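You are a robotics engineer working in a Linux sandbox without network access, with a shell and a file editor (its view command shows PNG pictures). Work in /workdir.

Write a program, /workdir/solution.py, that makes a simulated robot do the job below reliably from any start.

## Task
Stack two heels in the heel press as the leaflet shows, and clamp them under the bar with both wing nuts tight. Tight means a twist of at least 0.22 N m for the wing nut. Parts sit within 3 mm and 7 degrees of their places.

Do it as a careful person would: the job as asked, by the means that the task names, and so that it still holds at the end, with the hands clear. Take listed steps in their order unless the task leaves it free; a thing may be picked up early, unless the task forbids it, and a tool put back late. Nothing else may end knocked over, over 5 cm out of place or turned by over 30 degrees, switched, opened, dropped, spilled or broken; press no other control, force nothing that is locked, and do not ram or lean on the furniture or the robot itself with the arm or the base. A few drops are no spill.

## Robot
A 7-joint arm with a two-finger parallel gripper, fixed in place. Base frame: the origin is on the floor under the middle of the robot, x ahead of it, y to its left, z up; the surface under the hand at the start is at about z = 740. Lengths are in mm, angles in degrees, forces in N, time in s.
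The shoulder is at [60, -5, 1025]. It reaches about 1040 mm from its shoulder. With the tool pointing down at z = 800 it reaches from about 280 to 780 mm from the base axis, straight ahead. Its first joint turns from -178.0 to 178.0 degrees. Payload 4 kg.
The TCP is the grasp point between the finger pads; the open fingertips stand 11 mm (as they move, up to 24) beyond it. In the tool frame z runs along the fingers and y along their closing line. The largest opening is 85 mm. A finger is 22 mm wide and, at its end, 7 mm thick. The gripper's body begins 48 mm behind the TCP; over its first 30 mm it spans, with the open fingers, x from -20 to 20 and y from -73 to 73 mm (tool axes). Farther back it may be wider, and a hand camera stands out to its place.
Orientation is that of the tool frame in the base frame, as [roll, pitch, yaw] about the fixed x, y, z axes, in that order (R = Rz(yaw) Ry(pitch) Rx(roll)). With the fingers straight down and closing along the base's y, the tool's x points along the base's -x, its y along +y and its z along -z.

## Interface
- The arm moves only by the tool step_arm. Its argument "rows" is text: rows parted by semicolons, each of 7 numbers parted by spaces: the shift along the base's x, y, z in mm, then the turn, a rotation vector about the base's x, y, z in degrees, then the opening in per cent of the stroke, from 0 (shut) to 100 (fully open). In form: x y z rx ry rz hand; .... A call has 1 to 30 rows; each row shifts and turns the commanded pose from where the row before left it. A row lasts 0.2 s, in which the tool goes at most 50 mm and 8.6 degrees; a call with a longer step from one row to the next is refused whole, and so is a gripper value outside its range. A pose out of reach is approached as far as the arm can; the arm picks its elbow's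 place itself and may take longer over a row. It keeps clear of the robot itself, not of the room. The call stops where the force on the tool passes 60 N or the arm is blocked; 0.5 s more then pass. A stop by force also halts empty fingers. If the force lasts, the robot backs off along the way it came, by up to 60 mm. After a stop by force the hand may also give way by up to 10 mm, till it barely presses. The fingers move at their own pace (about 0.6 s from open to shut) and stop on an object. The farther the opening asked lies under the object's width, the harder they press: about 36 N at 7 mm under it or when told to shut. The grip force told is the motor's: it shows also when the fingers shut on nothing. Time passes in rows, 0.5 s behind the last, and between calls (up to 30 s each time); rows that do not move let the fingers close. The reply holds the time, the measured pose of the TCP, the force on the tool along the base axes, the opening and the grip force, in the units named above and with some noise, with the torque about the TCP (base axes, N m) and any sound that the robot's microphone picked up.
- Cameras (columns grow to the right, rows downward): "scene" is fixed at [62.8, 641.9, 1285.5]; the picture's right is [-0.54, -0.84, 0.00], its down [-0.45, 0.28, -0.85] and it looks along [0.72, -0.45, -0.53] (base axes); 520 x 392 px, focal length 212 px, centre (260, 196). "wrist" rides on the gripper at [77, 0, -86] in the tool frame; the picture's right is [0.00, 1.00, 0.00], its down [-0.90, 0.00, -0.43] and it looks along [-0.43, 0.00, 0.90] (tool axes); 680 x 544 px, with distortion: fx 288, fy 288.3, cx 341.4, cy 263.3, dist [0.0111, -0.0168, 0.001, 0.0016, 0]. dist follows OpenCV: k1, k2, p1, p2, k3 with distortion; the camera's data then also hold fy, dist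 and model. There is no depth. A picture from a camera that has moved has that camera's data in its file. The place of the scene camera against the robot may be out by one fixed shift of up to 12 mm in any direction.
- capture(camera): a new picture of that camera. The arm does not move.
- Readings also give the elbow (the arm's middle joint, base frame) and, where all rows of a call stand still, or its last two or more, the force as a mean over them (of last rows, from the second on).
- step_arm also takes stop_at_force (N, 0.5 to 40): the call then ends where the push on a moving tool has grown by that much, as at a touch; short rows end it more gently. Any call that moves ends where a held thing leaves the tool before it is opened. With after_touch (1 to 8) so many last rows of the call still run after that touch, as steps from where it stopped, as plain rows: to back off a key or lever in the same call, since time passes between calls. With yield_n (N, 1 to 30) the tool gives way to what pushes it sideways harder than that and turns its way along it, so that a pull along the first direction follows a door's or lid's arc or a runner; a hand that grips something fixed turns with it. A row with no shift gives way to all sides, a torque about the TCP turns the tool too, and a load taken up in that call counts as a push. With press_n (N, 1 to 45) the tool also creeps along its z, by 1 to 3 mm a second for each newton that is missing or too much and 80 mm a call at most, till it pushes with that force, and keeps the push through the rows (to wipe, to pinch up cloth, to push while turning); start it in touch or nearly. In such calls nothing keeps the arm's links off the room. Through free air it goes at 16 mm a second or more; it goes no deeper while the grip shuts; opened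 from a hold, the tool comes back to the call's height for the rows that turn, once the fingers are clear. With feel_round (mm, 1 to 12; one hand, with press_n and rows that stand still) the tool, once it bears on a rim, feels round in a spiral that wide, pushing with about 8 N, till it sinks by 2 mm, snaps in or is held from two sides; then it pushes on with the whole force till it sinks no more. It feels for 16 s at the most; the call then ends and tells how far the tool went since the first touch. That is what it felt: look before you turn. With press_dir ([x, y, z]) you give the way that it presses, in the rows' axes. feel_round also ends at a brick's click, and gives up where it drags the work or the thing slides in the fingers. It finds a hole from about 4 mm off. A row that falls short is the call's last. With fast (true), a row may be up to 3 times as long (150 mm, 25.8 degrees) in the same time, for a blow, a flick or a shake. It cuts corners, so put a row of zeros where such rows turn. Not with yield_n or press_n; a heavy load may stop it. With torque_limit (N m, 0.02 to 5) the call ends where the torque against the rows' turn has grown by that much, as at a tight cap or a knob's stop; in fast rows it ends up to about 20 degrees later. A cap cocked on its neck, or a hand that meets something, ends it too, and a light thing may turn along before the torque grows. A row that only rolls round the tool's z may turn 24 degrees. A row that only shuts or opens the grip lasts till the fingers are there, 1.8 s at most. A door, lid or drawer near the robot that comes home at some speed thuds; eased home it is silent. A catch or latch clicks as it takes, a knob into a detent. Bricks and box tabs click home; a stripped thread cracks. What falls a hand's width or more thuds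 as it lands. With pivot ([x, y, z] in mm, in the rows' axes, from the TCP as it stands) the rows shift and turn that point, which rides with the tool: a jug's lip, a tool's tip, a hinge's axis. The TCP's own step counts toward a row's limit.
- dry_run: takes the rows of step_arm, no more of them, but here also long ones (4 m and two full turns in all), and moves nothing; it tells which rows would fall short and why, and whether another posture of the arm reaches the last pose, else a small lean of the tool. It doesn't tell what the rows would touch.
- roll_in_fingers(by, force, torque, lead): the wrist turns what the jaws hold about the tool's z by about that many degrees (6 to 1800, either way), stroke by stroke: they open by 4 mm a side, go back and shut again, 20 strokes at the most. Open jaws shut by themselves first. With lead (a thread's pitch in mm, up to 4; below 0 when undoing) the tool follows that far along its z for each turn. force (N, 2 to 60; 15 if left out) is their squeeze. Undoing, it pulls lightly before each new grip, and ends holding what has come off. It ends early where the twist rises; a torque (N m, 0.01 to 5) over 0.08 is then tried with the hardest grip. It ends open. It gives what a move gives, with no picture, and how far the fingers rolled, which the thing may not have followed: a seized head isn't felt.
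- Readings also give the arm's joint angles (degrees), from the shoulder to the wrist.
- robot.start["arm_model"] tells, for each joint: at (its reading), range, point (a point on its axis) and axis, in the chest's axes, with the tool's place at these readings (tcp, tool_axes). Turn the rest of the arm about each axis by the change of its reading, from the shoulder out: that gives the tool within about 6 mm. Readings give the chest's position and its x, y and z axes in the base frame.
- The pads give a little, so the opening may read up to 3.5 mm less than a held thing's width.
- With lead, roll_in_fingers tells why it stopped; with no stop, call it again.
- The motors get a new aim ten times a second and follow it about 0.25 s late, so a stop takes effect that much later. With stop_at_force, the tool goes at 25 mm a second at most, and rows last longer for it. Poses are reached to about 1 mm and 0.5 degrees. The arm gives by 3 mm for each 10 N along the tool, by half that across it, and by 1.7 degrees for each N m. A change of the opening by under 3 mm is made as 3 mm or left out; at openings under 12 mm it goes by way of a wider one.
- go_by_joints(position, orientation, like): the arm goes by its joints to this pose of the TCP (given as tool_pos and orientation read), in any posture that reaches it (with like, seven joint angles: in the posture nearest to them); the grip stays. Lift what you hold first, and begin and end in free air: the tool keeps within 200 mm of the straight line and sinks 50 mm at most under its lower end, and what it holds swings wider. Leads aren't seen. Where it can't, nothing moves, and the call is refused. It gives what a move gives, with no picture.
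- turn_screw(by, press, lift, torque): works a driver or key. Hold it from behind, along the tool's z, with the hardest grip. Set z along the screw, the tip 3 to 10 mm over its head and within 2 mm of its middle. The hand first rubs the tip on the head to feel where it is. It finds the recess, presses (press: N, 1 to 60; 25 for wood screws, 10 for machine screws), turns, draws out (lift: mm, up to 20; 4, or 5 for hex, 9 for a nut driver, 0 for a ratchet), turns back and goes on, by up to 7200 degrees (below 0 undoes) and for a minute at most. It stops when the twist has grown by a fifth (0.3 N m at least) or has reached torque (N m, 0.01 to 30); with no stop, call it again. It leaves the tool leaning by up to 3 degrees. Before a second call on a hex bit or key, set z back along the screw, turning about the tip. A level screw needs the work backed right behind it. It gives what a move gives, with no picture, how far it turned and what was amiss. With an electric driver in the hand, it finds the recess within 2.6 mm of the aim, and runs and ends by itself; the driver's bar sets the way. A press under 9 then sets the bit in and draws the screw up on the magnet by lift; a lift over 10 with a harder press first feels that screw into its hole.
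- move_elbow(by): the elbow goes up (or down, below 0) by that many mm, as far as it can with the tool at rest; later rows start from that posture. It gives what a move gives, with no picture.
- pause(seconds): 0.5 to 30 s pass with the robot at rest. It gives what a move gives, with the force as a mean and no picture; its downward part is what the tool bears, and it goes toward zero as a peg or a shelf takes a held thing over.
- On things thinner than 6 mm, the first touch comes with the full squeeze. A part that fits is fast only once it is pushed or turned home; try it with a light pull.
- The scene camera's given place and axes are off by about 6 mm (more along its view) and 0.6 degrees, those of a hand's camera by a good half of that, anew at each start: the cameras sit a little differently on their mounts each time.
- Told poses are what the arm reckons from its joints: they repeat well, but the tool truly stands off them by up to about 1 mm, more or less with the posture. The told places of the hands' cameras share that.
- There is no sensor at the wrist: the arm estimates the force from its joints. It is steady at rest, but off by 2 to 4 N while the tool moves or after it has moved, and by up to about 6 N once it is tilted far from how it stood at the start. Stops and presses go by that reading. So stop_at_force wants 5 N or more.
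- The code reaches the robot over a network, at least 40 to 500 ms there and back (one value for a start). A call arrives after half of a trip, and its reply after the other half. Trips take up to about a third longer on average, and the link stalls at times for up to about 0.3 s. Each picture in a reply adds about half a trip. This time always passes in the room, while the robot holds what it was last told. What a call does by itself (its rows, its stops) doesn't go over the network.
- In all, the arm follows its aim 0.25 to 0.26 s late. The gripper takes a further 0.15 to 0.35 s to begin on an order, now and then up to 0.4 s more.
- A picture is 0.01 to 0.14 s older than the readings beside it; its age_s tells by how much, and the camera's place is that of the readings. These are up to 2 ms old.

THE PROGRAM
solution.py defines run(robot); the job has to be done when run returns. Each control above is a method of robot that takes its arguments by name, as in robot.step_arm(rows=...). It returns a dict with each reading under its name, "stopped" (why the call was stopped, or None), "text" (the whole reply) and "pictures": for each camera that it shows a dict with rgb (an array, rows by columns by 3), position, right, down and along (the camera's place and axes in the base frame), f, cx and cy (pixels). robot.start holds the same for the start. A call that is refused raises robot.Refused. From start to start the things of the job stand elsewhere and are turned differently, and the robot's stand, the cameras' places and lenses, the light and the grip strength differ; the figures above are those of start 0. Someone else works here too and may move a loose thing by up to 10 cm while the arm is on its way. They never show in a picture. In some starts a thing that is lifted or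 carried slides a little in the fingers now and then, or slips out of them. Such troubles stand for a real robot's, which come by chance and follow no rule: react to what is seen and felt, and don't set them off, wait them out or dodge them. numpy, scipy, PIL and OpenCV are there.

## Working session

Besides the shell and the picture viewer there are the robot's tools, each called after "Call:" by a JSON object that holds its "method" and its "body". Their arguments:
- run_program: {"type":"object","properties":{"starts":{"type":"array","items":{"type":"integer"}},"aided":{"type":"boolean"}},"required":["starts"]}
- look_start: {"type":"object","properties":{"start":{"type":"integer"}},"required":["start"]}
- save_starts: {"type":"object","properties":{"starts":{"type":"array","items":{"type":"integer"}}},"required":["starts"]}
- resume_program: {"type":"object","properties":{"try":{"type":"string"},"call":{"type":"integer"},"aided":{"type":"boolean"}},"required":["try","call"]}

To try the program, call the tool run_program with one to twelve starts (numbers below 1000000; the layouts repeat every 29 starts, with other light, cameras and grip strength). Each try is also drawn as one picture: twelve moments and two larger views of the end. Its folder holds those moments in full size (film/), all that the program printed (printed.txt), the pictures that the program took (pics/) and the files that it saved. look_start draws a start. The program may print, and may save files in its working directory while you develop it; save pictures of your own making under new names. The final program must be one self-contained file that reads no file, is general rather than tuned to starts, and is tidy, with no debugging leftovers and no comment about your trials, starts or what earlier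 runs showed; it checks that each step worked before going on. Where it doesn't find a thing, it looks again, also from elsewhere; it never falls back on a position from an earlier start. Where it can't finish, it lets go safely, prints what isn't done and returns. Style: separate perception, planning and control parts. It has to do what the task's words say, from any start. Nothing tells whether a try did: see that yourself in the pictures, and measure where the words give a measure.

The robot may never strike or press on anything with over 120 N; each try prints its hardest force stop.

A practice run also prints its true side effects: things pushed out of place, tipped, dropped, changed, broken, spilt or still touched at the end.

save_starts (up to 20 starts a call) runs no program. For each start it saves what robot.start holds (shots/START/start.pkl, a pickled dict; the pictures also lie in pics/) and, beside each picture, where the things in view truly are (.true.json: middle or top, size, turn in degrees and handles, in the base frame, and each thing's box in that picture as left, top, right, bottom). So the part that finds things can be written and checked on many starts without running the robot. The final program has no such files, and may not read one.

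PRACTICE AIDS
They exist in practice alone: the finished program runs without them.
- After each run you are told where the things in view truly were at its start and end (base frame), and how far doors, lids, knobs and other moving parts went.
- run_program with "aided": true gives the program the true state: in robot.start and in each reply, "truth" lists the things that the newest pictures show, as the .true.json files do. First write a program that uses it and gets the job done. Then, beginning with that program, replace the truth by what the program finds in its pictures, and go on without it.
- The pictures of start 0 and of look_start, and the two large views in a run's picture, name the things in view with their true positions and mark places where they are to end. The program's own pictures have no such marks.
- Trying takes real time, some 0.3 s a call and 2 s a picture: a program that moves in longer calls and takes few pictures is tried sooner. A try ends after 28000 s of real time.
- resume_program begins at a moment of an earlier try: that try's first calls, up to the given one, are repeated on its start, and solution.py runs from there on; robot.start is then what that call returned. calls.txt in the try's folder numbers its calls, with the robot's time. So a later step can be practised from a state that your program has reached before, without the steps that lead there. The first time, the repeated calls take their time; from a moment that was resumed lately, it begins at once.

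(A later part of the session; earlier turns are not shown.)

```bash
cd /workdir; cat src/p0_models.py
```

```text
"""Stack two heels in the heel press, lay the bar on them and tighten both wing nuts.

The file has five parts: models, perception, planning, control and the job itself.
Lengths are in mm, angles in degrees; poses are 4 x 4 matrices in the base frame.
"""
import functools
import itertools
from dataclasses import dataclass, replace

import cv2
import numpy as np
from scipy.optimize import least_squares
from scipy.spatial import cKDTree
from scipy.spatial.transform import Rotation


# ======================================================================================
# Models: poses, the hand, the press and the parts
# ======================================================================================

class Trouble(Exception):
    """A step did not work; the message says what was seen or felt."""


def shift(x=0.0, y=0.0, z=0.0):
    pose = np.eye(4)
    pose[:3, 3] = x, y, z
    return pose


def turn(x=0.0, y=0.0, z=0.0):
    """The pose of a rotation vector."""
    pose = np.eye(4)
    pose[:3, :3] = cv2.Rodrigues(np.radians([x, y, z], dtype=float))[0]
    return pose


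def nudge(six):
    """The pose of three shifts and a rotation vector."""
    return shift(*six[:3]) @ turn(*six[3:])


def inverse(pose):
    return np.linalg.inv(pose)


def apply(pose, points):
    return np.asarray(points, float) @ pose[:3, :3].T + pose[:3, 3]


def difference(start, goal):
    """Shift and rotation vector, along the base axes, that lead from one pose to another."""
    rotation = Rotation.from_matrix(goal[:3, :3] @ start[:3, :3].T)
    return np.r_[goal[:3, 3] - start[:3, 3], rotation.as_rotvec(degrees=True)]


def stepped(pose, row):
    """A pose after a shift and a turn along the base axes; the reverse of difference."""
    return shift(*(pose[:3, 3] + row[:3])) @ turn(*row[3:]) @ shift(*-pose[:3, 3]) @ pose


def distance(a, b):
    return float(np.linalg.norm(a[:3, 3] - b[:3, 3]))


def mismatch(points, others):
    """How far each point lies from the nearest of some others."""
    return cKDTree(others).query(points)[0]


def wrap(angle):
    return (angle + 180.0) % 360.0 - 180.0


def yaw_of(pose):
    """The direction of a pose's x axis, judged by its y axis, which stays level under a tilt."""
    return float(np.degrees(np.arctan2(-pose[0, 1], pose[1, 1])))


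def slant_of(pose):
    """The angle between a pose's z axis and the vertical."""
    return float(np.degrees(np.arccos(np.clip(pose[2, 2], -1, 1))))


def level(x, y, z, yaw):
    return shift(x, y, z) @ turn(z=yaw)


def raised(pose, height):
    return shift(z=height) @ pose


def at_height(pose, z):
    return raised(pose, z - pose[2, 3])


def backed(tool, by):
    """A tool pose drawn back from a grip: upward, as far as that goes without moving toward either finger."""
    up = (0, 0, 1) - tool[2, 1] * tool[:3, 1]
    return shift(*(by * up / np.linalg.norm(up))) @ tool


DOWN = turn(x=180)


def tool_pose(point, heading, tilt=0.0):
    """Fingers down, the camera on the side of heading; a tilt swings the fingers to that side."""
    return level(*point, heading) @ turn(y=-tilt) @ DOWN


BENCH_Z = 740.0
SHOULDER = np.array([60.0, 0.0, 1025.0])
STROKE = 85.0


def fingertip_z(opening):
    """How far the fingertips stand beyond the TCP; they swing forward as they shut."""
    return np.sqrt(57.15 ** 2 - (opening / 2 - 4.9) ** 2) - 32.5


@functools.lru_cache(maxsize=None)
def hand_boxes(opening):
    """Boxes (lower and upper corners, tool frame) that enclose the hand; fingers first."""
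    y, tip = opening / 2, fingertip_z(opening)
    finger = [((-11, y, tip - 38), (11, y + 7, tip)),
              ((-9, y + 7, tip - 38), (9, y + 12, tip - 7)),
              ((-14, y + 1, tip - 57), (14, y + 18, tip - 37)),
              ((-14, y + 18, tip - 62), (14, y + 31, tip - 44)),
              ((-20, 0.4 * y + 4, tip - 80), (20, 0.5 * y + 52, tip - 57)),
              ((-20, 30, -92), (20, 71, tip - 80))]
    mirrored = [((lo[0], -hi[1], lo[2]), (hi[0], -lo[1], hi[2])) for lo, hi in finger]
    body = [((-20, -42, -100), (20, 42, -48)),
            ((-42, -42, -330), (42, 42, -100)),
            ((-53, -19, -120), (-20, 19, -82)),
            ((38, -46, -172), (86, 46, -138)),
            ((38, -22, -122), (103, 22, -82))]
    return np.array(finger + mirrored + body, float)


def circle(centre, radius, count):
    """Points on a level circle, and their outward normals."""
    angle = (np.arange(count) + 0.5) * 2 * np.pi / count
    normals = np.c_[np.cos(angle), np.sin(angle), np.zeros(count)]
    return np.add(centre, radius * normals), normals


def along_polygon(corners, spacing):
    """Evenly spaced points on an anticlockwise level polygon, and their outward normals."""
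    corners = np.asarray(corners, float)
    sides = np.roll(corners, -1, 0) - corners
    lengths = np.linalg.norm(sides, axis=1)
    ends = np.cumsum(lengths)
    count = int(ends[-1] / spacing)
    run = (np.arange(count) + 0.5) * ends[-1] / count
    side = np.searchsorted(ends, run)
    ahead = sides[side] / lengths[side, None]
    points = corners[side] + ahead * (run - ends[side] + lengths[side])[:, None]
    return np.c_[points, np.zeros(count)], np.c_[ahead[:, 1], -ahead[:, 0], np.zeros(count)]


def rectangle(half_x, half_y):
    return np.array([(half_x, -half_y), (half_x, half_y), (-half_x, half_y), (-half_x, -half_y)], float)


def heel_outline(width, margin=0.0):
    """A heel's outline about the middle of its two pin holes; x points to its round back."""
    radius, corner = width / 2 + margin, width / 2 - 1.5 + margin
    angle = np.radians(np.linspace(-90, 90, 37))
    back = np.c_[width / 2 - 19 + radius * np.cos(angle), radius * np.sin(angle)]
    across = np.linspace(1, -1, 13)
    return np.r_[back, np.c_[-18 - margin - 2 * across ** 2, corner * across]]


# The press, about the middle of its plate's top; x points away from its lettering.
PLATE = rectangle(54, 134)
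PLATE_HEIGHT = 16.0
SCREWS = [(x, y, 0.5) for x in (-43, 43) for y in (-124, 124)]
HEEL_PLACES = (46.0, -46.0)
PIN_HOLES = (10.0, -10.0)
PIN_HEIGHT = 40.7
STUD_X, STUD_PLACES, STUD_HEIGHT = 3.0, (108.0, -108.0), 63.3
LEAD = 1.25
CAUGHT_DEPTH = 3.0  # How far a nut sits down its stud once the thread has caught.

# The leaflet is a tent card: half its width, half its depth and its height.
LEAFLET = (210.0, 96.5, 265.0)

# Picture channels. A model edge names the one that falls from its inside to its outside;
# the last two stand for a step either way in brightness or in warmth.
BRIGHT, WARM, DARK, GOLDEN, ANY_LIGHT, ANY_WARMTH = range(6)


@dataclass
class Edges:
    """Points on a thing's edges; seen from the camera, the inside lies left of each tangent."""
    points: np.ndarray
    tangents: np.ndarray
    channels: np.ndarray
    weights: np.ndarray

    @staticmethod
    def flat(points, normals, channels, weight=1.0):
        ones = np.ones(len(points))
        return Edges(points, np.cross((0, 0, 1), normals), (channels * ones).astype(int), weight * ones)

    @staticmethod
    def join(*groups):
        return Edges(*(np.concatenate(columns) for columns in zip(*(vars(group).values() for group in groups))))

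    def only(self, chosen):
        return Edges(*(column[chosen] for column in vars(self).values()))


def press_edges(eye):
    """The screws and both sides of the printed heel outlines.

    From afar, blur widens the lines and wipes out the screws' sockets, so their heads stand in for those.
    """
    span = np.linalg.norm(eye)
    radius, channel, weight = (1.9, DARK, 2.0) if span < 360 else (5.1, BRIGHT, 1.0)
    groups = [Edges.flat(*circle(screw, radius, 12), channel, weight) for screw in SCREWS]
    for y in HEEL_PLACES:
        points, normals = along_polygon(heel_outline(58, 1.9) + (0, y), 5.0)
        groups.append(Edges.flat(points + max(0.9, span / 240) * normals, normals, BRIGHT, 0.3))
        groups.append(Edges.flat(points - max(0.9, span / 240) * normals, normals, DARK, 0.3))
    return Edges.join(*groups)


def leaflet_edges(_eye):
    """The foot and the sides of the leaflet's front face, about the middle of its foot."""
    half, depth, height = LEAFLET
    slope = np.hypot(depth, height)
    points, normals = along_polygon(rectangle(slope / 2, half) + (slope / 2, 0), 12.0)
    face = turn(y=-np.degrees(np.arctan2(height, depth)))
    edges = Edges.flat(points, normals, BRIGHT).only(points[:, 0] < 0.7 * slope)
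    return Edges(apply(face, edges.points), apply(face, edges.tangents), edges.channels, edges.weights)


@dataclass
class Pinch:
    """A place on a part for the pads: the middle between them, the turn of their line from y, and their gap.

    With doubt, it holds less surely; only some pinches leave the fingers room in the press.
    A roll of a quarter turn lays their line along the part's z. In a rough pinch the gap may end up smaller.
    """
    point: tuple
    yaw: float
    width: float
    doubt: float = 0.0
    fits_press: bool = False
    tilts: tuple = (0, 15, -15, 25, -25, 35, 45)
    roll: float = 0.0
    rough: bool = False

    @property
    def jaws(self):
        return level(*self.point, self.yaw) @ turn(x=self.roll)


class Slab:
    """A flat part; its frame lies in its underside.

    Its hull is points on its rims, and its shell adds some on its top. Its body and corners are a few points
    inside it and on its edges, for a quick comparison with a picture. Over its core it can be pressed on.
    """
    CHAMFER = 0.3

    def __init__(self, name, colour, outline, thickness, holes, hole_radius, pinches):
        self.name, self.colour, self.outline, self.thickness = name, colour, outline, thickness
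        self.holes, self.hole_radius, self.pinches = holes, hole_radius, pinches
        long = colour == "metal"
        self.middle = self.core = np.r_[(outline.min(0) + outline.max(0)) / 2, thickness / 2]
        self.rests, self.flip = [np.eye(4)], shift(z=thickness) @ turn(x=180)
        self.rim, self.normals = along_polygon(outline, 5.0 if long else 2.5)
        top = self.rim + (0, 0, thickness)
        self.hull = np.r_[self.rim, top]
        self.shell = np.concatenate([self.hull] + [(top - inset * self.normals)[::2] for inset in (7, 14)])
        rim, normals = along_polygon(outline, 18.0 if long else 7.0)
        self.corners = Edges.join(*(Edges.flat(rim + (0, 0, z), normals, ANY_LIGHT) for z in (0, thickness)))
        self.body = np.concatenate([rim - inset * normals + (0, 0, z)
                                    for inset, z in ((2, 1), (2, thickness - 1), (11, thickness / 2))])
        offsets = [(0, 0, 0), *([(0, 30, 0), (0, -30, 0)] if long else circle((0, 0, 0), 13, 6)[0])]
        self.fallen_pinches = pinches + [
            Pinch(tuple(self.middle + offset), 0, thickness, 1 + np.linalg.norm(offset) / 6, roll=roll)
            for roll in (90, -90) for offset in offsets]

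    def faces(self):
        """Point sets whose pictures make up the part's patch of colour."""
        return [np.c_[self.outline, np.full(len(self.outline), self.thickness)]]

    def edges(self, eye):
        top = self.rim + (0, 0, self.thickness)
        wall = ((eye - top) * self.normals).sum(1) * self.thickness / max(eye[2], 30.0)
        if self.colour == "black":
            rim = Edges.flat(np.where(wall[:, None] > 0, self.rim, top), self.normals, DARK, np.where(wall > 0, 0.6, 1))
        elif self.colour == "metal":
            rim = Edges.flat(top - self.CHAMFER * self.normals, self.normals, ANY_LIGHT)
        else:
            rim = Edges.flat(top, self.normals, np.where(wall > 1, BRIGHT, WARM), np.where(abs(wall) < 1, 0.5, 1))
        return Edges.join(rim, *(Edges.flat(*circle((0, y, self.thickness), self.hole_radius, 16), DARK, 2.0)
                                 for y in self.holes))

    def edges_askew(self, eye):
        """Edges for any attitude and background: of the face toward the eye, and the far rim where the wall shows."""
        near = self.thickness * (eye[2] > self.thickness / 2)
        wall = ((eye - self.rim) * self.normals).sum(1) > 0.12 * abs(eye[2])
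        outer = ANY_LIGHT if self.colour in ("black", "metal") else ANY_WARMTH
        holes = self.holes if abs(eye[2]) > 0.5 * np.linalg.norm(eye) else ()
        return Edges.join(
            Edges.flat(self.rim + (0, 0, near), self.normals, np.where(wall, ANY_LIGHT, outer), np.where(wall, 0.3, 1)),
            Edges.flat(self.rim + (0, 0, self.thickness - near), self.normals, outer).only(wall),
            *(Edges.flat(*circle((0, y, near), self.hole_radius, 16), ANY_LIGHT, 1.5) for y in holes))


class WingNut:
    """Its frame lies in its foot, with z along the thread and y along the wings."""
    name, colour = "wing nut", "brass"
    RADIUS, LENGTH, SPAN, TIP_Z = 8.5, 12.0, 42.0, 15.5
    WING = [(7.0, 3.0), (11.3, 3.3), (21.0, 13.0), (20.5, 18.8), (18.9, 21.2), (15.8, 21.9), (12.0, 21.0), (7.0, 12.2)]
    middle, core = np.array([0, 0, 11.0]), np.array([0, 0, 5.0])
    LYING, UPRIGHT = shift(z=RADIUS) @ turn(y=90), np.eye(4)
    ON_WINGS, INVERTED = shift(z=13.9) @ turn(y=125), shift(z=22) @ turn(y=180)
    rests = [LYING, LYING @ turn(z=19), LYING @ turn(z=-19), ON_WINGS, UPRIGHT, INVERTED]
    pinches = [Pinch((0, 0, TIP_Z), 0, SPAN, 0, True), Pinch((0, 0, TIP_Z), 180, SPAN, 0, True)]
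    lying_pinches = [Pinch((0, 0, z), yaw, 42.0, 2, tilts=(0,)) for z in (10, 21) for yaw in (0, 180)]
    lying_pinches += [Pinch((0, 0, 9), 0, 23.0, 4, tilts=(0, 12, 24, 32, -12, -24), roll=roll, rough=True)
                      for roll in (90, -90)]
    fallen_pinches = pinches + lying_pinches[-2:] + [Pinch((0, 0, 7), yaw, 17.0, 1) for yaw in (90, -90)]
    fallen_pinches += [Pinch((0, y, 15), yaw, 3.2, 8) for y in (20, -20) for yaw in (90, -90)]

    def __init__(self):
        hub = np.concatenate([circle((0, 0, z), self.RADIUS, 24)[0] for z in (0, self.LENGTH)])
        wing = np.array([(x, y, z) for x in (-1.6, 1.6) for y, z in self.WING])
        self.pieces = [hub, wing, wing * (1, -1, 1)]
        self.hull = self.shell = np.concatenate(self.pieces)
        self.body = np.concatenate([0.82 * each + 0.18 * each.mean(0) for each in (hub[::2], *self.pieces[1:])])
        self.edges_askew = self.edges

    def faces(self):
        return [piece[cv2.convexHull(piece[:, axes].astype(np.float32), returnPoints=False).ravel()]
                for piece in self.pieces for axes in ([0, 1], [1, 2], [0, 2])]

    def silhouette(self, eye):
        facing = np.linalg.inv(Rotation.align_vectors([eye - self.middle], [(0, 0, 1)])[0].as_matrix())

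        def flatten(points):
            local = (points - eye) @ facing.T
            return (local[:, :2] * 100 / -local[:, 2:]).astype(np.float32)

        rings = [piece[cv2.convexHull(flatten(piece), returnPoints=False).ravel()] for piece in self.pieces]
        points, tangents = [], []
        for ring in rings:
            others = [flatten(other) for other in rings if other is not ring]
            for a, b in zip(ring, np.roll(ring, -1, 0)):
                length = np.linalg.norm(np.diff(flatten(np.array([a, b])), axis=0)) * np.linalg.norm(eye) / 100
                count = int(length / 1.5 + 0.6)
                along = a + np.outer((np.arange(count) + 0.5) / max(count, 1), b - a)
                for point, flat in zip(along, flatten(along).tolist()):
                    if all(cv2.pointPolygonTest(other, flat, True) < -0.3 for other in others):
                        points.append(point)
                        tangents.append((b - a) / np.linalg.norm(b - a))
        return Edges(np.array(points), np.array(tangents), np.full(len(points), GOLDEN), np.ones(len(points)))

    def edges(self, eye):
        """The silhouette, and the rim and the bore of that end of the hub which faces the eye."""
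        centre = np.array([0, 0, self.LENGTH * (eye[2] > 0)])
        toward = (eye - centre) / np.linalg.norm(eye - centre)
        rim, normals = circle(centre, self.RADIUS, 36)
        inner = (normals @ toward > 0.25) & (np.abs(rim[:, 0]) > 3) & (abs(toward[2]) > 0.15)
        bore = Edges.flat(*circle(centre, 4.0, 16), ANY_LIGHT).only(slice(16 * (abs(toward[2]) > 0.6)))
        return Edges.join(self.silhouette(eye), Edges.flat(rim, normals, ANY_LIGHT).only(inner), bore)


def heel_layer(name, colour, width, thickness, holes):
    """Between the press's studs the fingers have room only at a heel's breast and back, not at its sides."""
    radius, z = width / 2, thickness - 2.5
    pinches = [Pinch((radius - 19.5, 0, z), yaw, width + 1, 0, True) for yaw in (90, -90)]
    pinches += [Pinch((radius - 23, 0, z), yaw, width) for yaw in (0, 180)]
    for side in (1, -1):
        corner = np.array([-radius - 1, side * (radius - 1.5)])
        length = np.linalg.norm(corner)
        middle = (radius - 19, 0) + corner * (length - radius) / (2 * length)
        across = np.degrees(np.arctan2(corner[1], corner[0]))
        pinches += [Pinch((*middle, z), across + yaw, length + radius, 3) for yaw in (90, -90)]
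    return Slab(name, colour, heel_outline(width), thickness, holes, 2.5, pinches)


LIFTS = [heel_layer(f"{size} heel lift", colour, width, 9.0, PIN_HOLES)
         for size, colour, width in (("largest", "brown", 58), ("large", "tan", 54),
                                     ("medium", "brown", 50), ("small", "tan", 46))]
TIP = heel_layer("rubber heel tip", "black", 44, 8.0, ())
BAR = Slab("press bar", "metal", rectangle(14, 124), 12.0, STUD_PLACES, 4.8,
           [Pinch((0, side * y, 8), side * 90, 28, abs(y - 13) / 6, y > 0)
            for y in (13, 28, -5, -25) for side in (1, -1)])
NUT = WingNut()
LAYERS = LIFTS + [TIP]
KINDS = LAYERS + [BAR, NUT]

# The leaflet's steps: each part, and whether it goes on the left (0) or the right (1) of the press.
STEPS = [(kind, side) for kind in KINDS for side in ((0,) if kind is BAR else (0, 1))]


@dataclass(eq=False)
class Part:
    kind: object
    pose: np.ndarray
    askew: bool = False  # It does not rest on the bench in a plain way.
    flipped: bool = False  # A heel's layer whose top faces away from its z axis.
    tracked: bool = False  # It has been known all along, so it cannot have turned over.

    @property
    def middle(self):
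        return apply(self.pose, self.kind.middle)

    @property
    def lying(self):
        return self.kind is NUT and slant_of(self.pose) > 45

    @property
    def wrong_way_up(self):
        return self.lying or self.flipped

    def lean(self, pose):
        """By how much the part would be off the right way up in a pose; either face does until the top is known."""
        slant = slant_of(pose)
        return 180 - slant if self.flipped or (slant > 90 and self.kind not in (NUT, TIP)) else slant
```

```bash
cd /workdir; sed -n 1,300p src/p1_perception.py
```

```text
# ======================================================================================
# Perception
# ======================================================================================

def hidden_by_hand(eye, points, opening, margin):
    """Which points the hand hides from an eye, all in the tool frame."""
    boxes = hand_boxes(round(opening))[:-1]
    rays = (points - eye)[:, None, :]
    rays = np.where(np.abs(rays) < 1e-9, 1e-9, rays)
    a, b = (boxes[:, 0] - margin - eye) / rays, (boxes[:, 1] + margin - eye) / rays
    enter, leave = np.minimum(a, b).max(2), np.maximum(a, b).min(2)
    return ((enter < leave) & (enter < 1) & (leave > 0)).any(1)


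def told_camera(picture):
    pose = shift(*picture["position"])
    pose[:3, :3] = Rotation.from_matrix(np.array([picture["right"], picture["down"], picture["along"]]).T).as_matrix()
    return pose


class View:
    """A picture of the wrist camera, with the camera's pose and the hand's state."""

    def __init__(self, picture, tool, opening, mount):
        self.told, self.tool, self.opening = told_camera(picture), tool, opening
        self.focal = np.array([picture["f"], picture.get("fy", picture["f"])])
        self.centre = np.array([picture["cx"], picture["cy"]])
        self.distortion = picture.get("dist", np.zeros(5))
        self.rgb = np.asarray(picture["rgb"], np.float32)
        self.remount(mount)
        self.free = self._free_pixels()
        gains = self._balance()
        self.white = 255 * gains.min()
        self.rgb = np.minimum(self.rgb * gains, self.white)
        red, green, blue = np.moveaxis(cv2.GaussianBlur(self.rgb, (0, 0), 0.7), -1, 0)
        light, warmth = (red + green + blue) / 3, 2 * (red - blue)
        self.channels = np.dstack([light, warmth, -light, warmth + light / 2])

    def remount(self, mount):
        """Set the camera's error on its mount: a pose in the camera's told frame."""
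        self.camera = self.told @ mount
        self.eye = self.camera[:3, 3]

    def _free_pixels(self):
        rows, columns = self.rgb.shape[:2]
        u, v = np.meshgrid(np.arange(2, columns, 4), np.arange(2, rows, 4))
        rays = np.c_[(np.c_[u.ravel(), v.ravel()] - self.centre) / self.focal, np.ones(u.size)]
        camera = inverse(self.tool) @ self.camera
        hidden = hidden_by_hand(camera[:3, 3], apply(camera, 400 * rays), self.opening, 3.0)
        free = (~hidden).reshape(u.shape).astype(np.uint8)
        return cv2.resize(free, (columns, rows), interpolation=cv2.INTER_NEAREST)

    def _balance(self):
        """Gains that make the bench, the commonest greyish surface, a neutral grey of 1."""
        pixels = self.rgb[self.free > 0][::7] + 1
        spread = np.log(pixels.max(1) / pixels.min(1))
        greyish = pixels[(spread < 0.3) & (pixels.mean(1) > 0.8 * np.median(pixels.mean(1)))]
        return (1 / np.median(greyish if len(greyish) > 200 else pixels, axis=0)).astype(np.float32)

    def project(self, points):
        local = (np.asarray(points, float) - self.eye) @ self.camera[:3, :3]
        depth = np.maximum(local[..., 2], 1e-3)
        x, y = np.clip(local[..., 0] / depth, -1.7, 1.7), np.clip(local[..., 1] / depth, -1.7, 1.7)
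        k1, k2, p1, p2, k3 = self.distortion
        r2 = x * x + y * y
        gain = 1 + np.minimum(r2, 2.9) * (k1 + np.minimum(r2, 2.9) * (k2 + np.minimum(r2, 2.9) * k3))
        bent = [x * gain + 2 * p1 * x * y + p2 * (r2 + 2 * x * x), y * gain + p1 * (r2 + 2 * y * y) + 2 * p2 * x * y]
        return np.stack(bent, -1) * self.focal + self.centre

    def sees(self, points, margin=1.0):
        """Which points lie in the picture and are not behind the hand."""
        u, v = self.project(points).T
        inside = (u > 4) & (v > 4) & (u < self.rgb.shape[1] - 5) & (v < self.rgb.shape[0] - 5)
        back = inverse(self.tool)
        return inside & ~hidden_by_hand(apply(back, self.eye), apply(back, points), self.opening, margin)


class Sheet:
    """A view redrawn to scale on a plane: columns run along the plane's x, rows along its y."""

    def __init__(self, view, plane, half_x, half_y, step):
        self.plane, self.step, self.eye, self.white = plane, step, view.eye, view.white
        x, y = np.meshgrid(np.arange(-half_x, half_x + step / 2, step), np.arange(-half_y, half_y + step / 2, step))
        self.corner = np.array([x[0, 0], y[0, 0]])
        self.points = apply(plane, np.stack([x, y, 0 * x], -1))
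        pixels = view.project(self.points).astype(np.float32)
        self.rgb = cv2.remap(view.rgb, pixels, None, cv2.INTER_LINEAR, borderMode=cv2.BORDER_REPLICATE)
        self.seen = cv2.remap(view.free, pixels, None, cv2.INTER_NEAREST) > 0

    def pixels(self, points):
        """The columns and rows at which points in space appear on a level sheet that is square with the base."""
        rays = points - self.eye.astype(points.dtype)
        scale = float(self.plane[2, 3] - self.eye[2]) / self.step / rays[..., 2:]
        return rays[..., :2] * scale + ((self.eye[:2] - self.points[0, 0, :2]) / self.step).astype(points.dtype)

    def pose_at(self, column, row, yaw=0.0):
        return self.plane @ level(*(self.corner + self.step * np.array([column, row])), 0, yaw)


def plate_candidates(view):
    """Poses of green patches that may be the press, those most like its plate first."""
    sheet = Sheet(view, shift(*view.eye[:2], BENCH_Z + PLATE_HEIGHT), 600, 600, 2.5)
    red, green, blue = np.moveaxis(cv2.GaussianBlur(sheet.rgb, (0, 0), 1.0) + 0.02, -1, 0)
    found = []
    for tint in (1.05, 1.1, 1.18):
        mask = ((green > tint * red) & (green > 0.98 * blue) & (green > 0.2) & sheet.seen).astype(np.uint8)
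        mask = cv2.morphologyEx(mask, cv2.MORPH_CLOSE, np.ones((5, 5)))
        mask = cv2.morphologyEx(mask, cv2.MORPH_OPEN, np.ones((3, 3)))
        for contour in cv2.findContours(mask, cv2.RETR_EXTERNAL, cv2.CHAIN_APPROX_SIMPLE)[0]:
            if cv2.contourArea(contour) * sheet.step ** 2 > 3000:
                centre, sides, angle = cv2.minAreaRect(contour)
                unlike = np.abs(np.sort(sides) * sheet.step - 2 * PLATE[1]).sum()
                found.append((unlike, sheet.pose_at(*centre, angle + 90 * (sides[0] > sides[1]))))
    return [pose for _, pose in sorted(found, key=lambda item: item[0])]


@dataclass
class Fit:
    """A model's pose, and the share of its visible edges that the picture bears out."""
    pose: np.ndarray
    support: float
    seen: float


def trace_edges(view, pose, edges, reach):
    """Search across the edges' pictures for the steps that they cause.

    Returns the visible edges, the steps' pixels, the directions of search and which steps were found.
    """
    edges = edges.only(view.sees(apply(pose, edges.points)))
    if len(edges.points) < 6:
        return edges.only(slice(0)), np.zeros((0, 2)), np.zeros((0, 2)), np.zeros(0, bool)
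    pixels = view.project(apply(pose, edges.points))
    ahead = view.project(apply(pose, edges.points + 0.2 * edges.tangents)) - pixels
    ahead /= np.linalg.norm(ahead, axis=1, keepdims=True) + 1e-9
    across = np.c_[-ahead[:, 1], ahead[:, 0]]
    reach = max(1.6, reach * view.focal[0] / np.linalg.norm(apply(pose, edges.points.mean(0)) - view.eye))
    offsets = np.arange(-np.ceil(2 * reach) - 3, np.ceil(2 * reach) + 4) / 2
    lines = pixels[:, None] + offsets[:, None] * across[:, None]
    profiles = sum(cv2.remap(view.channels, (lines + side * ahead[:, None]).astype(np.float32), None, cv2.INTER_CUBIC)
                   for side in (-0.8, 0, 0.8)) / 3
    rows = np.arange(len(pixels))
    profiles = profiles[rows, :, edges.channels % 4]
    fall = profiles[:, :-4] + profiles[:, 1:-3] - profiles[:, 3:-1] - profiles[:, 4:]
    fall = np.where(edges.channels[:, None] >= ANY_LIGHT, np.abs(fall), fall)
    before, at, after = fall[:, :-2], fall[:, 1:-1], fall[:, 2:]
    peaks = np.where((at >= before) & (at > after) & (at > 0.07), np.sqrt(np.abs(at)), 0)
    best = (peaks * np.exp(-0.5 * (offsets[3:-3] / reach) ** 2)).argmax(1)
    before, at, after = before[rows, best], at[rows, best], after[rows, best]
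    fine = np.clip(0.25 * (after - before) / np.maximum(2 * at - before - after, 1e-6), -0.25, 0.25)
    return edges, pixels + (offsets[3:-3][best] + fine)[:, None] * across, across, peaks[rows, best] > 0


def misfit(view, pose, trace):
    """How many pixels each model edge lies from its step in the picture."""
    edges, pixels, across, found = trace
    return ((view.project(apply(pose, edges.points)) - pixels) * across).sum(1) * found


def softened(errors, weights, scale):
    """Residuals whose squares grow only slowly beyond the scale, so that false steps count little."""
    return np.sign(errors) * np.sqrt(weights * np.log1p((errors / scale) ** 2)) * scale / 0.5


def fit_model(views, model, pose, spread, reaches=(4, 2.5, 1.5, 1), pivot=None):
    """Fit a model's edges to some pictures. The spread tells how far the pose may shift and turn, about a pivot."""
    pivot = shift(*pose[:3, 3]) if pivot is None else pivot
    spread, local = np.array(spread, float), inverse(pivot) @ pose
    change = np.zeros(6)
    for reach in reaches:
        models = [model(apply(inverse(pose), view.eye)) for view in views]
        traces = [trace_edges(view, pose, edges, reach) for view, edges in zip(views, models)]

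        def residuals(change):
            trial = pivot @ nudge(change * spread) @ local
            return np.concatenate([softened(misfit(view, trial, trace), trace[0].weights, 0.3 + 0.3 * reach)
                                   for view, trace in zip(views, traces)] + [change])

        change = least_squares(residuals, change, max_nfev=12, xtol=1e-4).x
        pose = pivot @ nudge(change * spread) @ local
    weights = np.concatenate([trace[0].weights for trace in traces])
    borne = np.concatenate([trace[3] & (np.abs(misfit(view, pose, trace)) < 1) for view, trace in zip(views, traces)])
    seen = len(weights) / sum(len(edges.points) for edges in models)
    return Fit(pose, float(weights @ borne / (weights.sum() + 1e-9)), seen)


def fit_press(view, guess):
    """The press's pose from a rough one, whichever way round it stands."""
    fits = [fit_model([view], press_edges, guess @ level(x, y, 0, yaw), (10, 10, 1, 0.3, 0.3, 3), (6, 4, 2.5, 1.5))
            for yaw in (0, 180) for x, y in ((0, 0), (-7, 0), (7, 0), (0, 7), (0, -7))]
    best = max(fits, key=lambda fit: fit.support * min(1, 2 * fit.seen))
    return Fit(level(*best.pose[:3, 3], yaw_of(best.pose)), best.support, best.seen)


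def calibrate(views, press):
    """Solve for the camera's error on its mount and the press's pose, from views in different directions."""
    spread, change = np.array([4, 4, 4, 0.5, 0.5, 0.5, 20, 20, 1, 5]), np.zeros(10)

    def adopt(change):
        mount, (x, y, z, yaw) = nudge((change * spread)[:6]), (change * spread)[6:]
        for view in views:
            view.remount(mount)
        return mount, level(press[0, 3] + x, press[1, 3] + y, BENCH_Z + PLATE_HEIGHT + z, yaw_of(press) + yaw)

    def residuals(change):
        pose = adopt(change)[1]
        errors = [softened(misfit(view, pose, trace), trace[0].weights / 20, 1.0) for view, trace in traces]
        return np.concatenate(errors + [change])

    for least in (3, 4):
        pose = adopt(change)[1]
        fits = [fit_press_near(view, pose) for view in views]
        traces = [(view, trace_edges(view, fit.pose, press_edges(apply(inverse(pose), view.eye)), 1))
                  for view, fit in zip(views, fits) if fit.support > 0.65 and fit.seen > 0.5]
        if len(traces) < least:
            raise Trouble("the press was not seen well enough to calibrate the camera")
        change = least_squares(residuals, change).x
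    return adopt(change)


def fit_press_near(view, press):
    fits = [fit_model([view], press_edges, press @ shift(x, y), (6, 6, 4, 0.6, 0.6, 1), (5, 3, 2, 1.5, 1))
            for x, y in ((0, 0), (-4, -4), (4, 4), (-4, 4), (4, -4))]
    return max(fits, key=lambda fit: fit.support)


def find_leaflet(views, press):
    """The pose of the middle of the leaflet's foot: a long, straight step from the bench up to white."""
    best, guess = 0.0, None
    for yaw in np.arange(-45, 46, 1.5):
        plane = at_height(press, BENCH_Z) @ level(200, 0, 0, yaw)
        total, count = 0, 0
        for view in views:
            sheet = Sheet(view, plane, 150, 510, 3.0)
            light = sheet.rgb.min(2)
            ratio = np.minimum(light[:, 6:], light[:, 4:-2]) / (np.maximum(light[:, :-6], light[:, 2:-4]) + 0.05)
            seen = sheet.seen[:, 6:] & sheet.seen[:, :-6]
            total, count = total + np.clip(5 * (ratio - 1), 0, 1) * seen, count + seen
        step = (total / np.maximum(count, 1)).astype(np.float32)
        length = int(2 * LEAFLET[0] / sheet.step)
        score = cv2.blur(step, (1, length)) * 1.8 - cv2.blur(step, (1, length + 40)) * 0.8 * (length + 40) / length
        row, column = np.unravel_index(score.argmax(), score.shape)
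        if score[row, column] > best:
            best, guess = score[row, column], sheet.pose_at(column + 3, row)
    if best < 0.4:
        return None
    fits = [fit_model([view], leaflet_edges, guess, (5, 20, 0.01, 0.01, 0.01, 1), (25, 12, 6, 3)) for view in views]
    return max(fits, key=lambda fit: fit.support * fit.seen).pose


def colour_mask(sheet, colour, shaded=False):
    """The sheet's pixels that have a part's colour; shaded adds the much darker hue of a lift's upright faces.

    Glare turns brass pale, or white next to what stays golden.
    """
    def window(size):
        return np.ones((int(size / sheet.step) | 1,) * 2)

    red, green, blue = np.moveaxis(cv2.GaussianBlur(sheet.rgb, (0, 0), 0.7) + 0.01, -1, 0)
    light = (red + green + blue) / 3
    ruddy, golden = (red - green) / (red + green), (green - blue) / (green + blue)
    around = cv2.blur(cv2.morphologyEx(light, cv2.MORPH_CLOSE, window(55)), (9, 9))
    brass = (golden > 0.21) & (ruddy > -0.03)
    glare = (np.minimum(red, green) > 0.92 * sheet.white) & (cv2.dilate(np.uint8(brass), window(40)) > 0)
    glare &= (golden > 0.05) | (cv2.morphologyEx(red, cv2.MORPH_TOPHAT, window(20)) > 0.05)
    brown = (ruddy > 0.12) & (golden < 0.2) & (golden > 0.02) & (light < 0.95)
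    tan = (ruddy > -0.02) & (ruddy < 0.15) & (golden > 0.08) & (golden < 0.25) & (light > 0.6 * around)
    upright = shaded & (golden > 0.14) & (golden < 0.28)
    return sheet.seen & {
        "brown": brown | upright & (ruddy > 0.17),
        "tan": tan | upright & (ruddy > 0.08) & (ruddy < 0.16) & (light > 0.2),
        "brass": brass | (np.abs(ruddy) < 0.04) & (glare | (golden > 0.06) & (light > 1.15)),
        "black": (light < 0.62 * around) & (np.abs(ruddy) < 0.07) & (np.abs(golden) < 0.1) & (light > 0.1),
        "metal": (np.abs(ruddy) < 0.04) & (np.abs(golden) < 0.06) & (light > 0.55),
    }[colour]


def blobs(sheet, mask):
    """The area and the middle of each patch in a mask, the largest first."""
    mask = cv2.morphologyEx(mask.astype(np.uint8), cv2.MORPH_OPEN, np.ones((3, 3)))
    _, _, stats, centres = cv2.connectedComponentsWithStats(mask)
    areas = stats[1:, cv2.CC_STAT_AREA] * sheet.step ** 2
    return [(areas[index], sheet.pose_at(*centres[1 + index])[:3, 3]) for index in np.argsort(-areas)]


def patch_of(kind, pose, eye, height, step, half):
    """A picture of a part's patch of colour on the level plane at a height, centred under its middle."""
    patch = np.zeros((2 * half + 1,) * 2, np.uint8)
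    for face in kind.faces():
        rays = apply(pose, face) - eye
        points = eye[:2] + rays[:, :2] * (height - eye[2]) / rays[:, 2:] - apply(pose, kind.middle)[:2]
        cv2.fillPoly(patch, [np.round((points / step + half) * 16).astype(np.int32)], 1, shift=4)
    return patch


def resting(kind, rest, point, yaw, floor):
    """The pose of a part that rests on the floor in a given way, with its middle over a point."""
    return level(point[0], point[1], floor, yaw) @ shift(*-apply(rest, kind.middle)[:2]) @ rest
```

```bash
cd /workdir; sed -n 300,600p src/p1_perception.py
```

```text
    return level(point[0], point[1], floor, yaw) @ shift(*-apply(rest, kind.middle)[:2]) @ rest


def match_patches(view, kind, near, floor):
    """Poses near a point at which a part's shape covers its colour, and little of it lies around."""
    step, half, height = 1.25, 32, floor + 9
    sheet = Sheet(view, shift(near[0], near[1], height), 85, 85, step)
    mask = colour_mask(sheet, kind.colour).astype(np.float32)
    guesses = []
    for rest in kind.rests:
        best, angle = -1.0, 0.0
        for yaw in range(0, 360, 8):
            patch = patch_of(kind, resting(kind, rest, near, yaw, floor), view.eye, height, step, half)
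            ring = cv2.dilate(patch, np.ones((7, 7))) - patch
            score = cv2.filter2D(mask, -1, np.float32(patch / patch.sum() - ring / ring.sum()),
                                 borderType=cv2.BORDER_CONSTANT)
            best, angle = np.maximum(best, score), np.where(score > best, yaw, angle)
        peaks = (best >= cv2.dilate(np.float32(best), np.ones((25, 25))) - 1e-6) & (best > 0.45)
        for row, column in zip(*np.nonzero(peaks)):
            point = sheet.points[row, column]
            guesses.append((best[row, column], resting(kind, rest, point, angle[row, column], floor)))
    return guesses


def hole_guesses(sheet, kind):
    """Poses of a part at pairs of dark spots that lie as far apart as its holes; these show even in glare."""
    light, apart = np.log(sheet.rgb.mean(2) + 0.1), np.ptp(kind.holes)
    window = np.ones((int(18 / sheet.step) | 1,) * 2)
    depth = cv2.morphologyEx(light, cv2.MORPH_BLACKHAT, window)
    depth = cv2.GaussianBlur(depth, (0, 0), 0.52 * kind.hole_radius / sheet.step)
    spots = (depth >= cv2.dilate(depth, window)) & (depth > 0.3) & sheet.seen
    around = cv2.morphologyEx(sheet.rgb.min(2), cv2.MORPH_CLOSE, window)
    for a, b in itertools.permutations(sheet.points[spots & (around > 0.6)], 2):
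        if abs(np.linalg.norm(a - b) - apart) < 2.5 + apart / 60:
            yield level(*(a + b)[:2] / 2, a[2] - kind.thickness, np.degrees(np.arctan2(*(a - b)[1::-1])) + 90)


def fit_resting(view, part):
    """The pose of a part that rests about where it is thought to; a lying nut may have rolled."""
    kind, pivot = part.kind, level(*part.middle, yaw_of(part.pose))
    spread = (5, 5, 0.6, 8, 3, 10) if part.lying else (5, 5, 0.3, 0.1, 0.1, 10)
    best = None
    for yaw in (0,) if kind is BAR else (0, 18, -18):
        fit = fit_model([view], kind.edges, pivot @ turn(z=yaw) @ inverse(pivot) @ part.pose, spread, pivot=pivot)
        if best is None or fit.support > best.support:
            best = fit
        if not 0.35 < best.support < 0.85:
            break
    return best


def fit_stacked(view, part):
    """The pose of a flat part in the press, where things of any colour may lie beneath it."""
    def outline(eye):
        edges = part.kind.edges(eye).only(slice(len(part.kind.rim)))
        edges.channels[edges.channels == WARM] = ANY_WARMTH
        return edges

    return fit_model([view], outline, part.pose, (2, 2, 0.3, 0.1, 0.1, 3), (3, 2, 1.5, 1))


def convinces(fit, kind):
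    """Whether a fit shows a resting part; a lift's holes fit any size, either way round, so it needs more proof."""
    return fit.support * fit.seen > 0.77 if kind in LIFTS else fit.support > (0.58 if kind is NUT else 0.67)


def rate_guess(view, part, match):
    """Fit a part from a guess whose patch of colour matches to some degree; returns its merit and its pose.

    From above, a nut on its wings looks like one on its side, which is the commoner rest.
    """
    fit = fit_resting(view, part)
    sound = convinces(fit, part.kind) and fit.seen > 0.75 and match + fit.support > 1.3
    return sound * (match + fit.support - 0.17 * (slant_of(fit.pose) > 110)), Part(part.kind, fit.pose)


def find_again(view, part, floor):
    """The present pose of a part that should be about where it was, or None; a nut may rest in another way."""
    if part.kind is not NUT:
        fit = fit_resting(view, part)
        return fit.pose if convinces(fit, part.kind) else None
    guesses = [(match, Part(NUT, pose)) for match, pose in match_patches(view, NUT, part.middle, floor)]
    rated = [rate_guess(view, guess, match) for match, guess in guesses
             if np.linalg.norm(guess.middle - part.middle) < 20]
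    merit, found = max(rated, key=lambda item: item[0], default=(0, None))
    return found.pose if merit else None


def find_parts(view, kinds, allowed, floor):
    """The loose parts of some kinds that a view shows, the best first; allowed tells where to look for them."""
    span = 1.3 * (view.eye[2] - floor)
    sheet = Sheet(view, shift(*view.eye[:2], floor + 9), span, span, span / 330)
    candidates = []
    for colour in sorted({kind.colour for kind in kinds} - {"metal"}):
        for area, near in blobs(sheet, colour_mask(sheet, colour)):
            if (60 < area < 1500 if colour == "brass" else 900 < area < 9000) and allowed(near):
                candidates += [(score, Part(kind, guess)) for kind in kinds if kind.colour == colour
                               for score, guess in match_patches(view, kind, near, floor)]
    for kind in [kind for kind in kinds if kind.colour in ("metal", "tan")]:
        sheet = Sheet(view, at_height(sheet.plane, floor + kind.thickness), span, span, sheet.step)
        candidates += [(0.8, Part(kind, guess)) for guess in hole_guesses(sheet, kind)
                       if all(allowed(apply(guess, (0, y, kind.thickness))) for y in kind.holes)]
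    rated = [rate_guess(view, part, match) for match, part in candidates if allowed(part.middle)]
    found = []
    for merit, part in sorted(rated, key=lambda item: -item[0]):
        if merit and all(np.linalg.norm(part.middle - other.middle) > 18 for other in found):
            found.append(part)
    return found


def fit_held(view, kind, expected, pinch):
    """The pose of a part in the fingers, where rubber is squashed.

    One view tells too little of its depth, so a slide toward the fingertips shows as a shift toward the camera.
    """
    pivot = shift(*(apply(expected, pinch.point) - view.tool[:3, 3])) @ view.tool
    squeeze = min(1, view.opening / pinch.width) if kind is TIP else 1
    squash = pinch.jaws @ np.diag([1, squeeze, 1, 1]) @ inverse(pinch.jaws)
    spread = (3, 1, 0.05, 0.2, 1.5 if kind is BAR else 0.3, 2)
    fit = fit_model([view], kind.edges, expected @ squash, spread, pivot=pivot)
    return replace(fit, pose=fit.pose @ inverse(squash))


def unexplained(sheet, colour, known):
    """The sheet's pixels of a colour; they count little where a known part of that colour is to be seen."""
    covered = np.zeros(sheet.seen.shape, np.uint8)
    for part in sorted(known, key=lambda part: part.middle[2]):
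        outline = cv2.convexHull(sheet.pixels(apply(part.pose, part.kind.hull)).round().astype(np.int32))
        cv2.fillConvexPoly(covered, outline, int(part.kind.colour == colour))
    return np.float32(colour_mask(sheet, colour, shaded=True) * (1 - 0.6 * cv2.dilate(covered, np.ones((5, 5)))))


class Clues:
    """What one view tells of a fallen part: where its colour is, and where steps run in each of eight directions."""

    def __init__(self, view, kind, plane, half, known):
        self.kind, self.sheet = kind, Sheet(view, plane, half, half, 1.25)
        self.colour = cv2.GaussianBlur(unexplained(self.sheet, kind.colour, known), (0, 0), 1.0)
        self.sheet.seen[[0, -1]] = self.sheet.seen[:, [0, -1]] = False
        rgb = cv2.GaussianBlur(np.sqrt(self.sheet.rgb), (0, 0), 0.8)
        gx, gy = (cv2.Sobel(rgb, -1, *order, scale=1 / 8) for order in ((1, 0), (0, 1)))
        slopes = [np.linalg.norm(gx * float(np.sin(angle)) - gy * float(np.cos(angle)), axis=2)
                  for angle in (np.arange(8) + 0.5) * np.pi / 8]
        steps = [np.clip((slopes[index] - 1.5 * slopes[index - 4]) / 0.04, 0, 1) for index in range(8)]
        self.steps = {blur: np.array([cv2.GaussianBlur(cv2.dilate(step, np.ones((blur, blur))), (0, 0), blur / 3)
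                                      for step in steps]) for blur in (7, 3)}

    def _cells(self, points):
        pixels = (self.sheet.pixels(points) + 0.5).astype(np.int32).clip(0, len(self.colour) - 1)
        return pixels[..., 1], pixels[..., 0]

    def tally(self, body, corners, tangents, blur):
        """For many poses, the shares of body points seen and coloured, and of corner points seen and on steps.

        A nut has no sharp edges, so its colour counts twice.
        """
        cells = self._cells(body)
        shares = [self.sheet.seen[cells].mean(1), self.colour[cells].mean(1)]
        if self.kind is NUT:
            return np.array(shares + shares)
        ahead = self.sheet.pixels(corners + tangents) - self.sheet.pixels(corners)
        direction = np.floor(np.arctan2(ahead[..., 1], ahead[..., 0]) * (8 / np.pi)).astype(np.int32) % 8
        cells = self._cells(corners)
        seen = self.sheet.seen[cells]
        return np.array(shares + [seen.mean(1), (self.steps[blur][(direction, *cells)] * seen).mean(1)])


def fallen_guesses(views, kind, near, known, floor):
    """Scores and poses near a point, in any attitude, that match all views; the best first.

    Many poses are drawn at random; the most promising ones then climb by ever smaller random changes.
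    """
    reach, half, count = (110, 260, 60000) if kind is BAR else (35, 105, 15000)
    clues = [Clues(view, kind, shift(near[0], near[1], floor + 20), half, known) for view in views]
    rims, ways = (kind.body, kind.body) if kind is NUT else (kind.corners.points, kind.corners.tangents)
    local = [np.float32(points) for points in (kind.body - kind.middle, rims - kind.middle, ways)]
    taken = [part.middle for part in known] + [(0, 0, 0)]

    def rate(middles, turns, blur):
        body, corners, tangents = (points @ np.float32(turns.as_matrix()).transpose(0, 2, 1) for points in local)
        body, corners = (points + np.float32(middles)[:, None] for points in (body, corners))
        seen, coloured, traced, on_steps = sum(clue.tally(body, corners, tangents, blur) for clue in clues)
        likeness = coloured / np.maximum(seen, 1.5) * (0.3 + on_steps / np.maximum(traced, 1.5)) / 1.3
        return likeness - (floor - body[..., 2].min(1)).clip(0) / 30 - (1 - mismatch(middles, taken) / 8).clip(0)

    rng = np.random.default_rng(0)
    heights = floor + 4 + rng.exponential(18, count).clip(0, 75)
    middles = np.c_[near[:2] + rng.uniform(-reach, reach, (count, 2)), heights]
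    leans = rng.normal(size=(count, 2)) * rng.choice([5, 20, 60], (count, 1))
    if kind is BAR:
        leans[:, 1] = rng.normal(0, 6, count)
    turns = Rotation.from_euler("yxz", np.c_[leans, rng.uniform(0, 360, count)], degrees=True)
    best, brood = np.argsort(-rate(middles, turns, 7))[:60], 30
    for size in np.geomspace(1, 0.08, 14):
        parents = np.repeat(best, brood)
        change = size * rng.normal(size=(len(parents), 6)) * (rng.random((len(parents), 6)) < 0.6)
        change *= (4, 20, 5, 4, 30, 4) if kind is BAR else (5, 5, 5, 20, 20, 25)
        change[::brood] = 0
        middles = middles[parents] + turns[parents].apply(change[:, :3])
        turns = turns[parents] * Rotation.from_rotvec(change[:, 3:], degrees=True)
        scores = rate(middles, turns, 7 if size > 0.4 else 3)
        best = scores.reshape(-1, brood).argmax(1) + brood * np.arange(len(best))
    return [(scores[index], nudge(np.r_[middles[index], turns[index].as_rotvec(degrees=True)]) @ shift(*-kind.middle))
            for index in best[np.argsort(-scores[best])]]


def fit_fallen(views, kind, near, known, floor, support):
    """The merit and the pose of a part of a kind that lies near a point in any attitude; the merit may be 0.

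    Colour tells little of a nut's attitude, so its plain rests on the bench and on the press's plate are tried first.
    """
    guesses, tried, found = fallen_guesses(views, kind, near, known, floor), [], [(0.0, None)]
    least = {BAR: 1.47, NUT: 1.05}.get(kind, 1.27)
    if kind is NUT:
        rests = [(match, pose) for view in views for z in (0, PLATE_HEIGHT)
                 for match, pose in match_patches(view, NUT, near, floor + z)
                 if np.linalg.norm(pose[:2, 3] - near[:2]) < 40]
        guesses = [(guesses[0][0], pose) for _, pose in sorted(rests, key=lambda rest: -rest[0])[:8]] + guesses
    for score, guess in guesses:
        points = apply(guess, kind.hull)
        fresh = all(mismatch(points, other).mean() > 1.5 for other in tried)
        if fresh and score > 0.4 and len(tried) < (16 if kind is NUT else 4):
            tried.append(points)
            pivot = guess @ shift(*kind.middle)
            fit = fit_model(views, kind.edges_askew, guess, (4, 4, 4, 10, 10, 10), (3, 2, 1.5, 1), pivot)
            if fit.support > support and fit.seen > 0.3 and fit.support + score > least:
                found.append((fit.support + score, fit.pose))
    return max(found, key=lambda item: item[0])


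def is_flipped(view, part):
    """Whether a heel tip has its ribs away from its z axis: the other face shows two dark holes."""
    above = apply(inverse(part.pose), view.eye)[2] > TIP.thickness / 2
    line = Sheet(view, part.pose @ shift(z=TIP.thickness * above), 1, 17, 1.0).rgb.mean((1, 2))
    holed = max(line[16 + int(y):19 + int(y)].mean() for y in PIN_HOLES) < 0.86 * np.median(line)
    return bool(above == holed)


def grain_of(view, part):
    """The fine pattern on a lift's upper face, drawn in the lift's frame; it is 0 where that face does not show."""
    sheet = Sheet(view, part.pose @ shift(8, 0, part.kind.thickness), 34, 34, 0.5)
    x, y, _ = np.moveaxis(apply(inverse(part.pose), sheet.points), -1, 0)
    outline = np.int32((part.kind.outline - (x[0, 0], y[0, 0])) / sheet.step)
    face = cv2.erode(cv2.fillPoly(np.zeros(x.shape, np.float32), [outline], 1), np.ones((11, 11)))
    face *= sheet.seen & (np.hypot(x, abs(y) - PIN_HOLES[0]) > 5)
    light = face * np.log(sheet.rgb.mean(2) + 0.02)
    fine, broad = (cv2.GaussianBlur(light, (0, 0), blur) / (cv2.GaussianBlur(face, (0, 0), blur) + 1e-6)
                   for blur in (1.4, 6))
    return face * np.tanh((fine - broad) / 0.015)


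def grains_differ(a, b):
    """Whether two patterns are unlike where both are known."""
    return bool((a * b).sum() < 0.25 * np.sqrt((a * a * (b != 0)).sum() * (b * b * (a != 0)).sum()))


def settled_nut(pose, floor):
    """A nut in a measured pose; if it stands or lies on the bench in a plain way, it is set right down on it."""
    gap, slant = apply(pose, NUT.hull)[:, 2].min() - floor, slant_of(pose)
    if abs(gap) < 3 and slant < 12:
        return Part(NUT, resting(NUT, NUT.UPRIGHT, apply(pose, NUT.middle), yaw_of(pose), floor))
    if abs(gap) < 3 and 78 < slant < 135 and abs(pose[2, 1]) < 0.42:
        return Part(NUT, raised(pose, -gap))
    return Part(NUT, pose, askew=True)


def find_fallen(views, kinds, near, known, floor, expected=False):
    """The part of one of some kinds that close views show near a point, or None; an expected one needs less proof."""
    fits = [(*fit_fallen(views, kind, near, known, floor, 0.43 if expected else 0.54), kind) for kind in kinds]
    _, pose, kind = max(fits, key=lambda item: item[0])
    if pose is None:
        return None
    if kind is NUT:
        return settled_nut(pose, floor)
    part = Part(kind, pose if pose[2, 2] > 0 else pose @ kind.flip, askew=True)
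    points = apply(part.pose, kind.hull)
    view = max(views, key=lambda each: each.sees(points).mean() + abs(apply(inverse(part.pose), each.eye)[2]) / 1000)
    rest = find_again(view, Part(kind, resting(kind, np.eye(4), part.middle, yaw_of(part.pose), floor)), floor)
    if rest is not None and mismatch(points, apply(rest, kind.hull)).max() < 3.5:
        part = Part(kind, rest)
    part.flipped = kind is TIP and is_flipped(view, part)
    return part


def stains(view, colour, known, floor):
    """Points at which a view shows a patch of a colour that no known part accounts for, the largest first."""
    span = 1.3 * (view.eye[2] - floor)
    sheet = Sheet(view, shift(*view.eye[:2], floor + 20), span, span, span / 330)
    least, most = {"brass": (40, 1500), "metal": (0, 0)}.get(colour, (200, 9000))
    return [point for area, point in blobs(sheet, unexplained(sheet, colour, known) > 0.7) if least < area < most]
```

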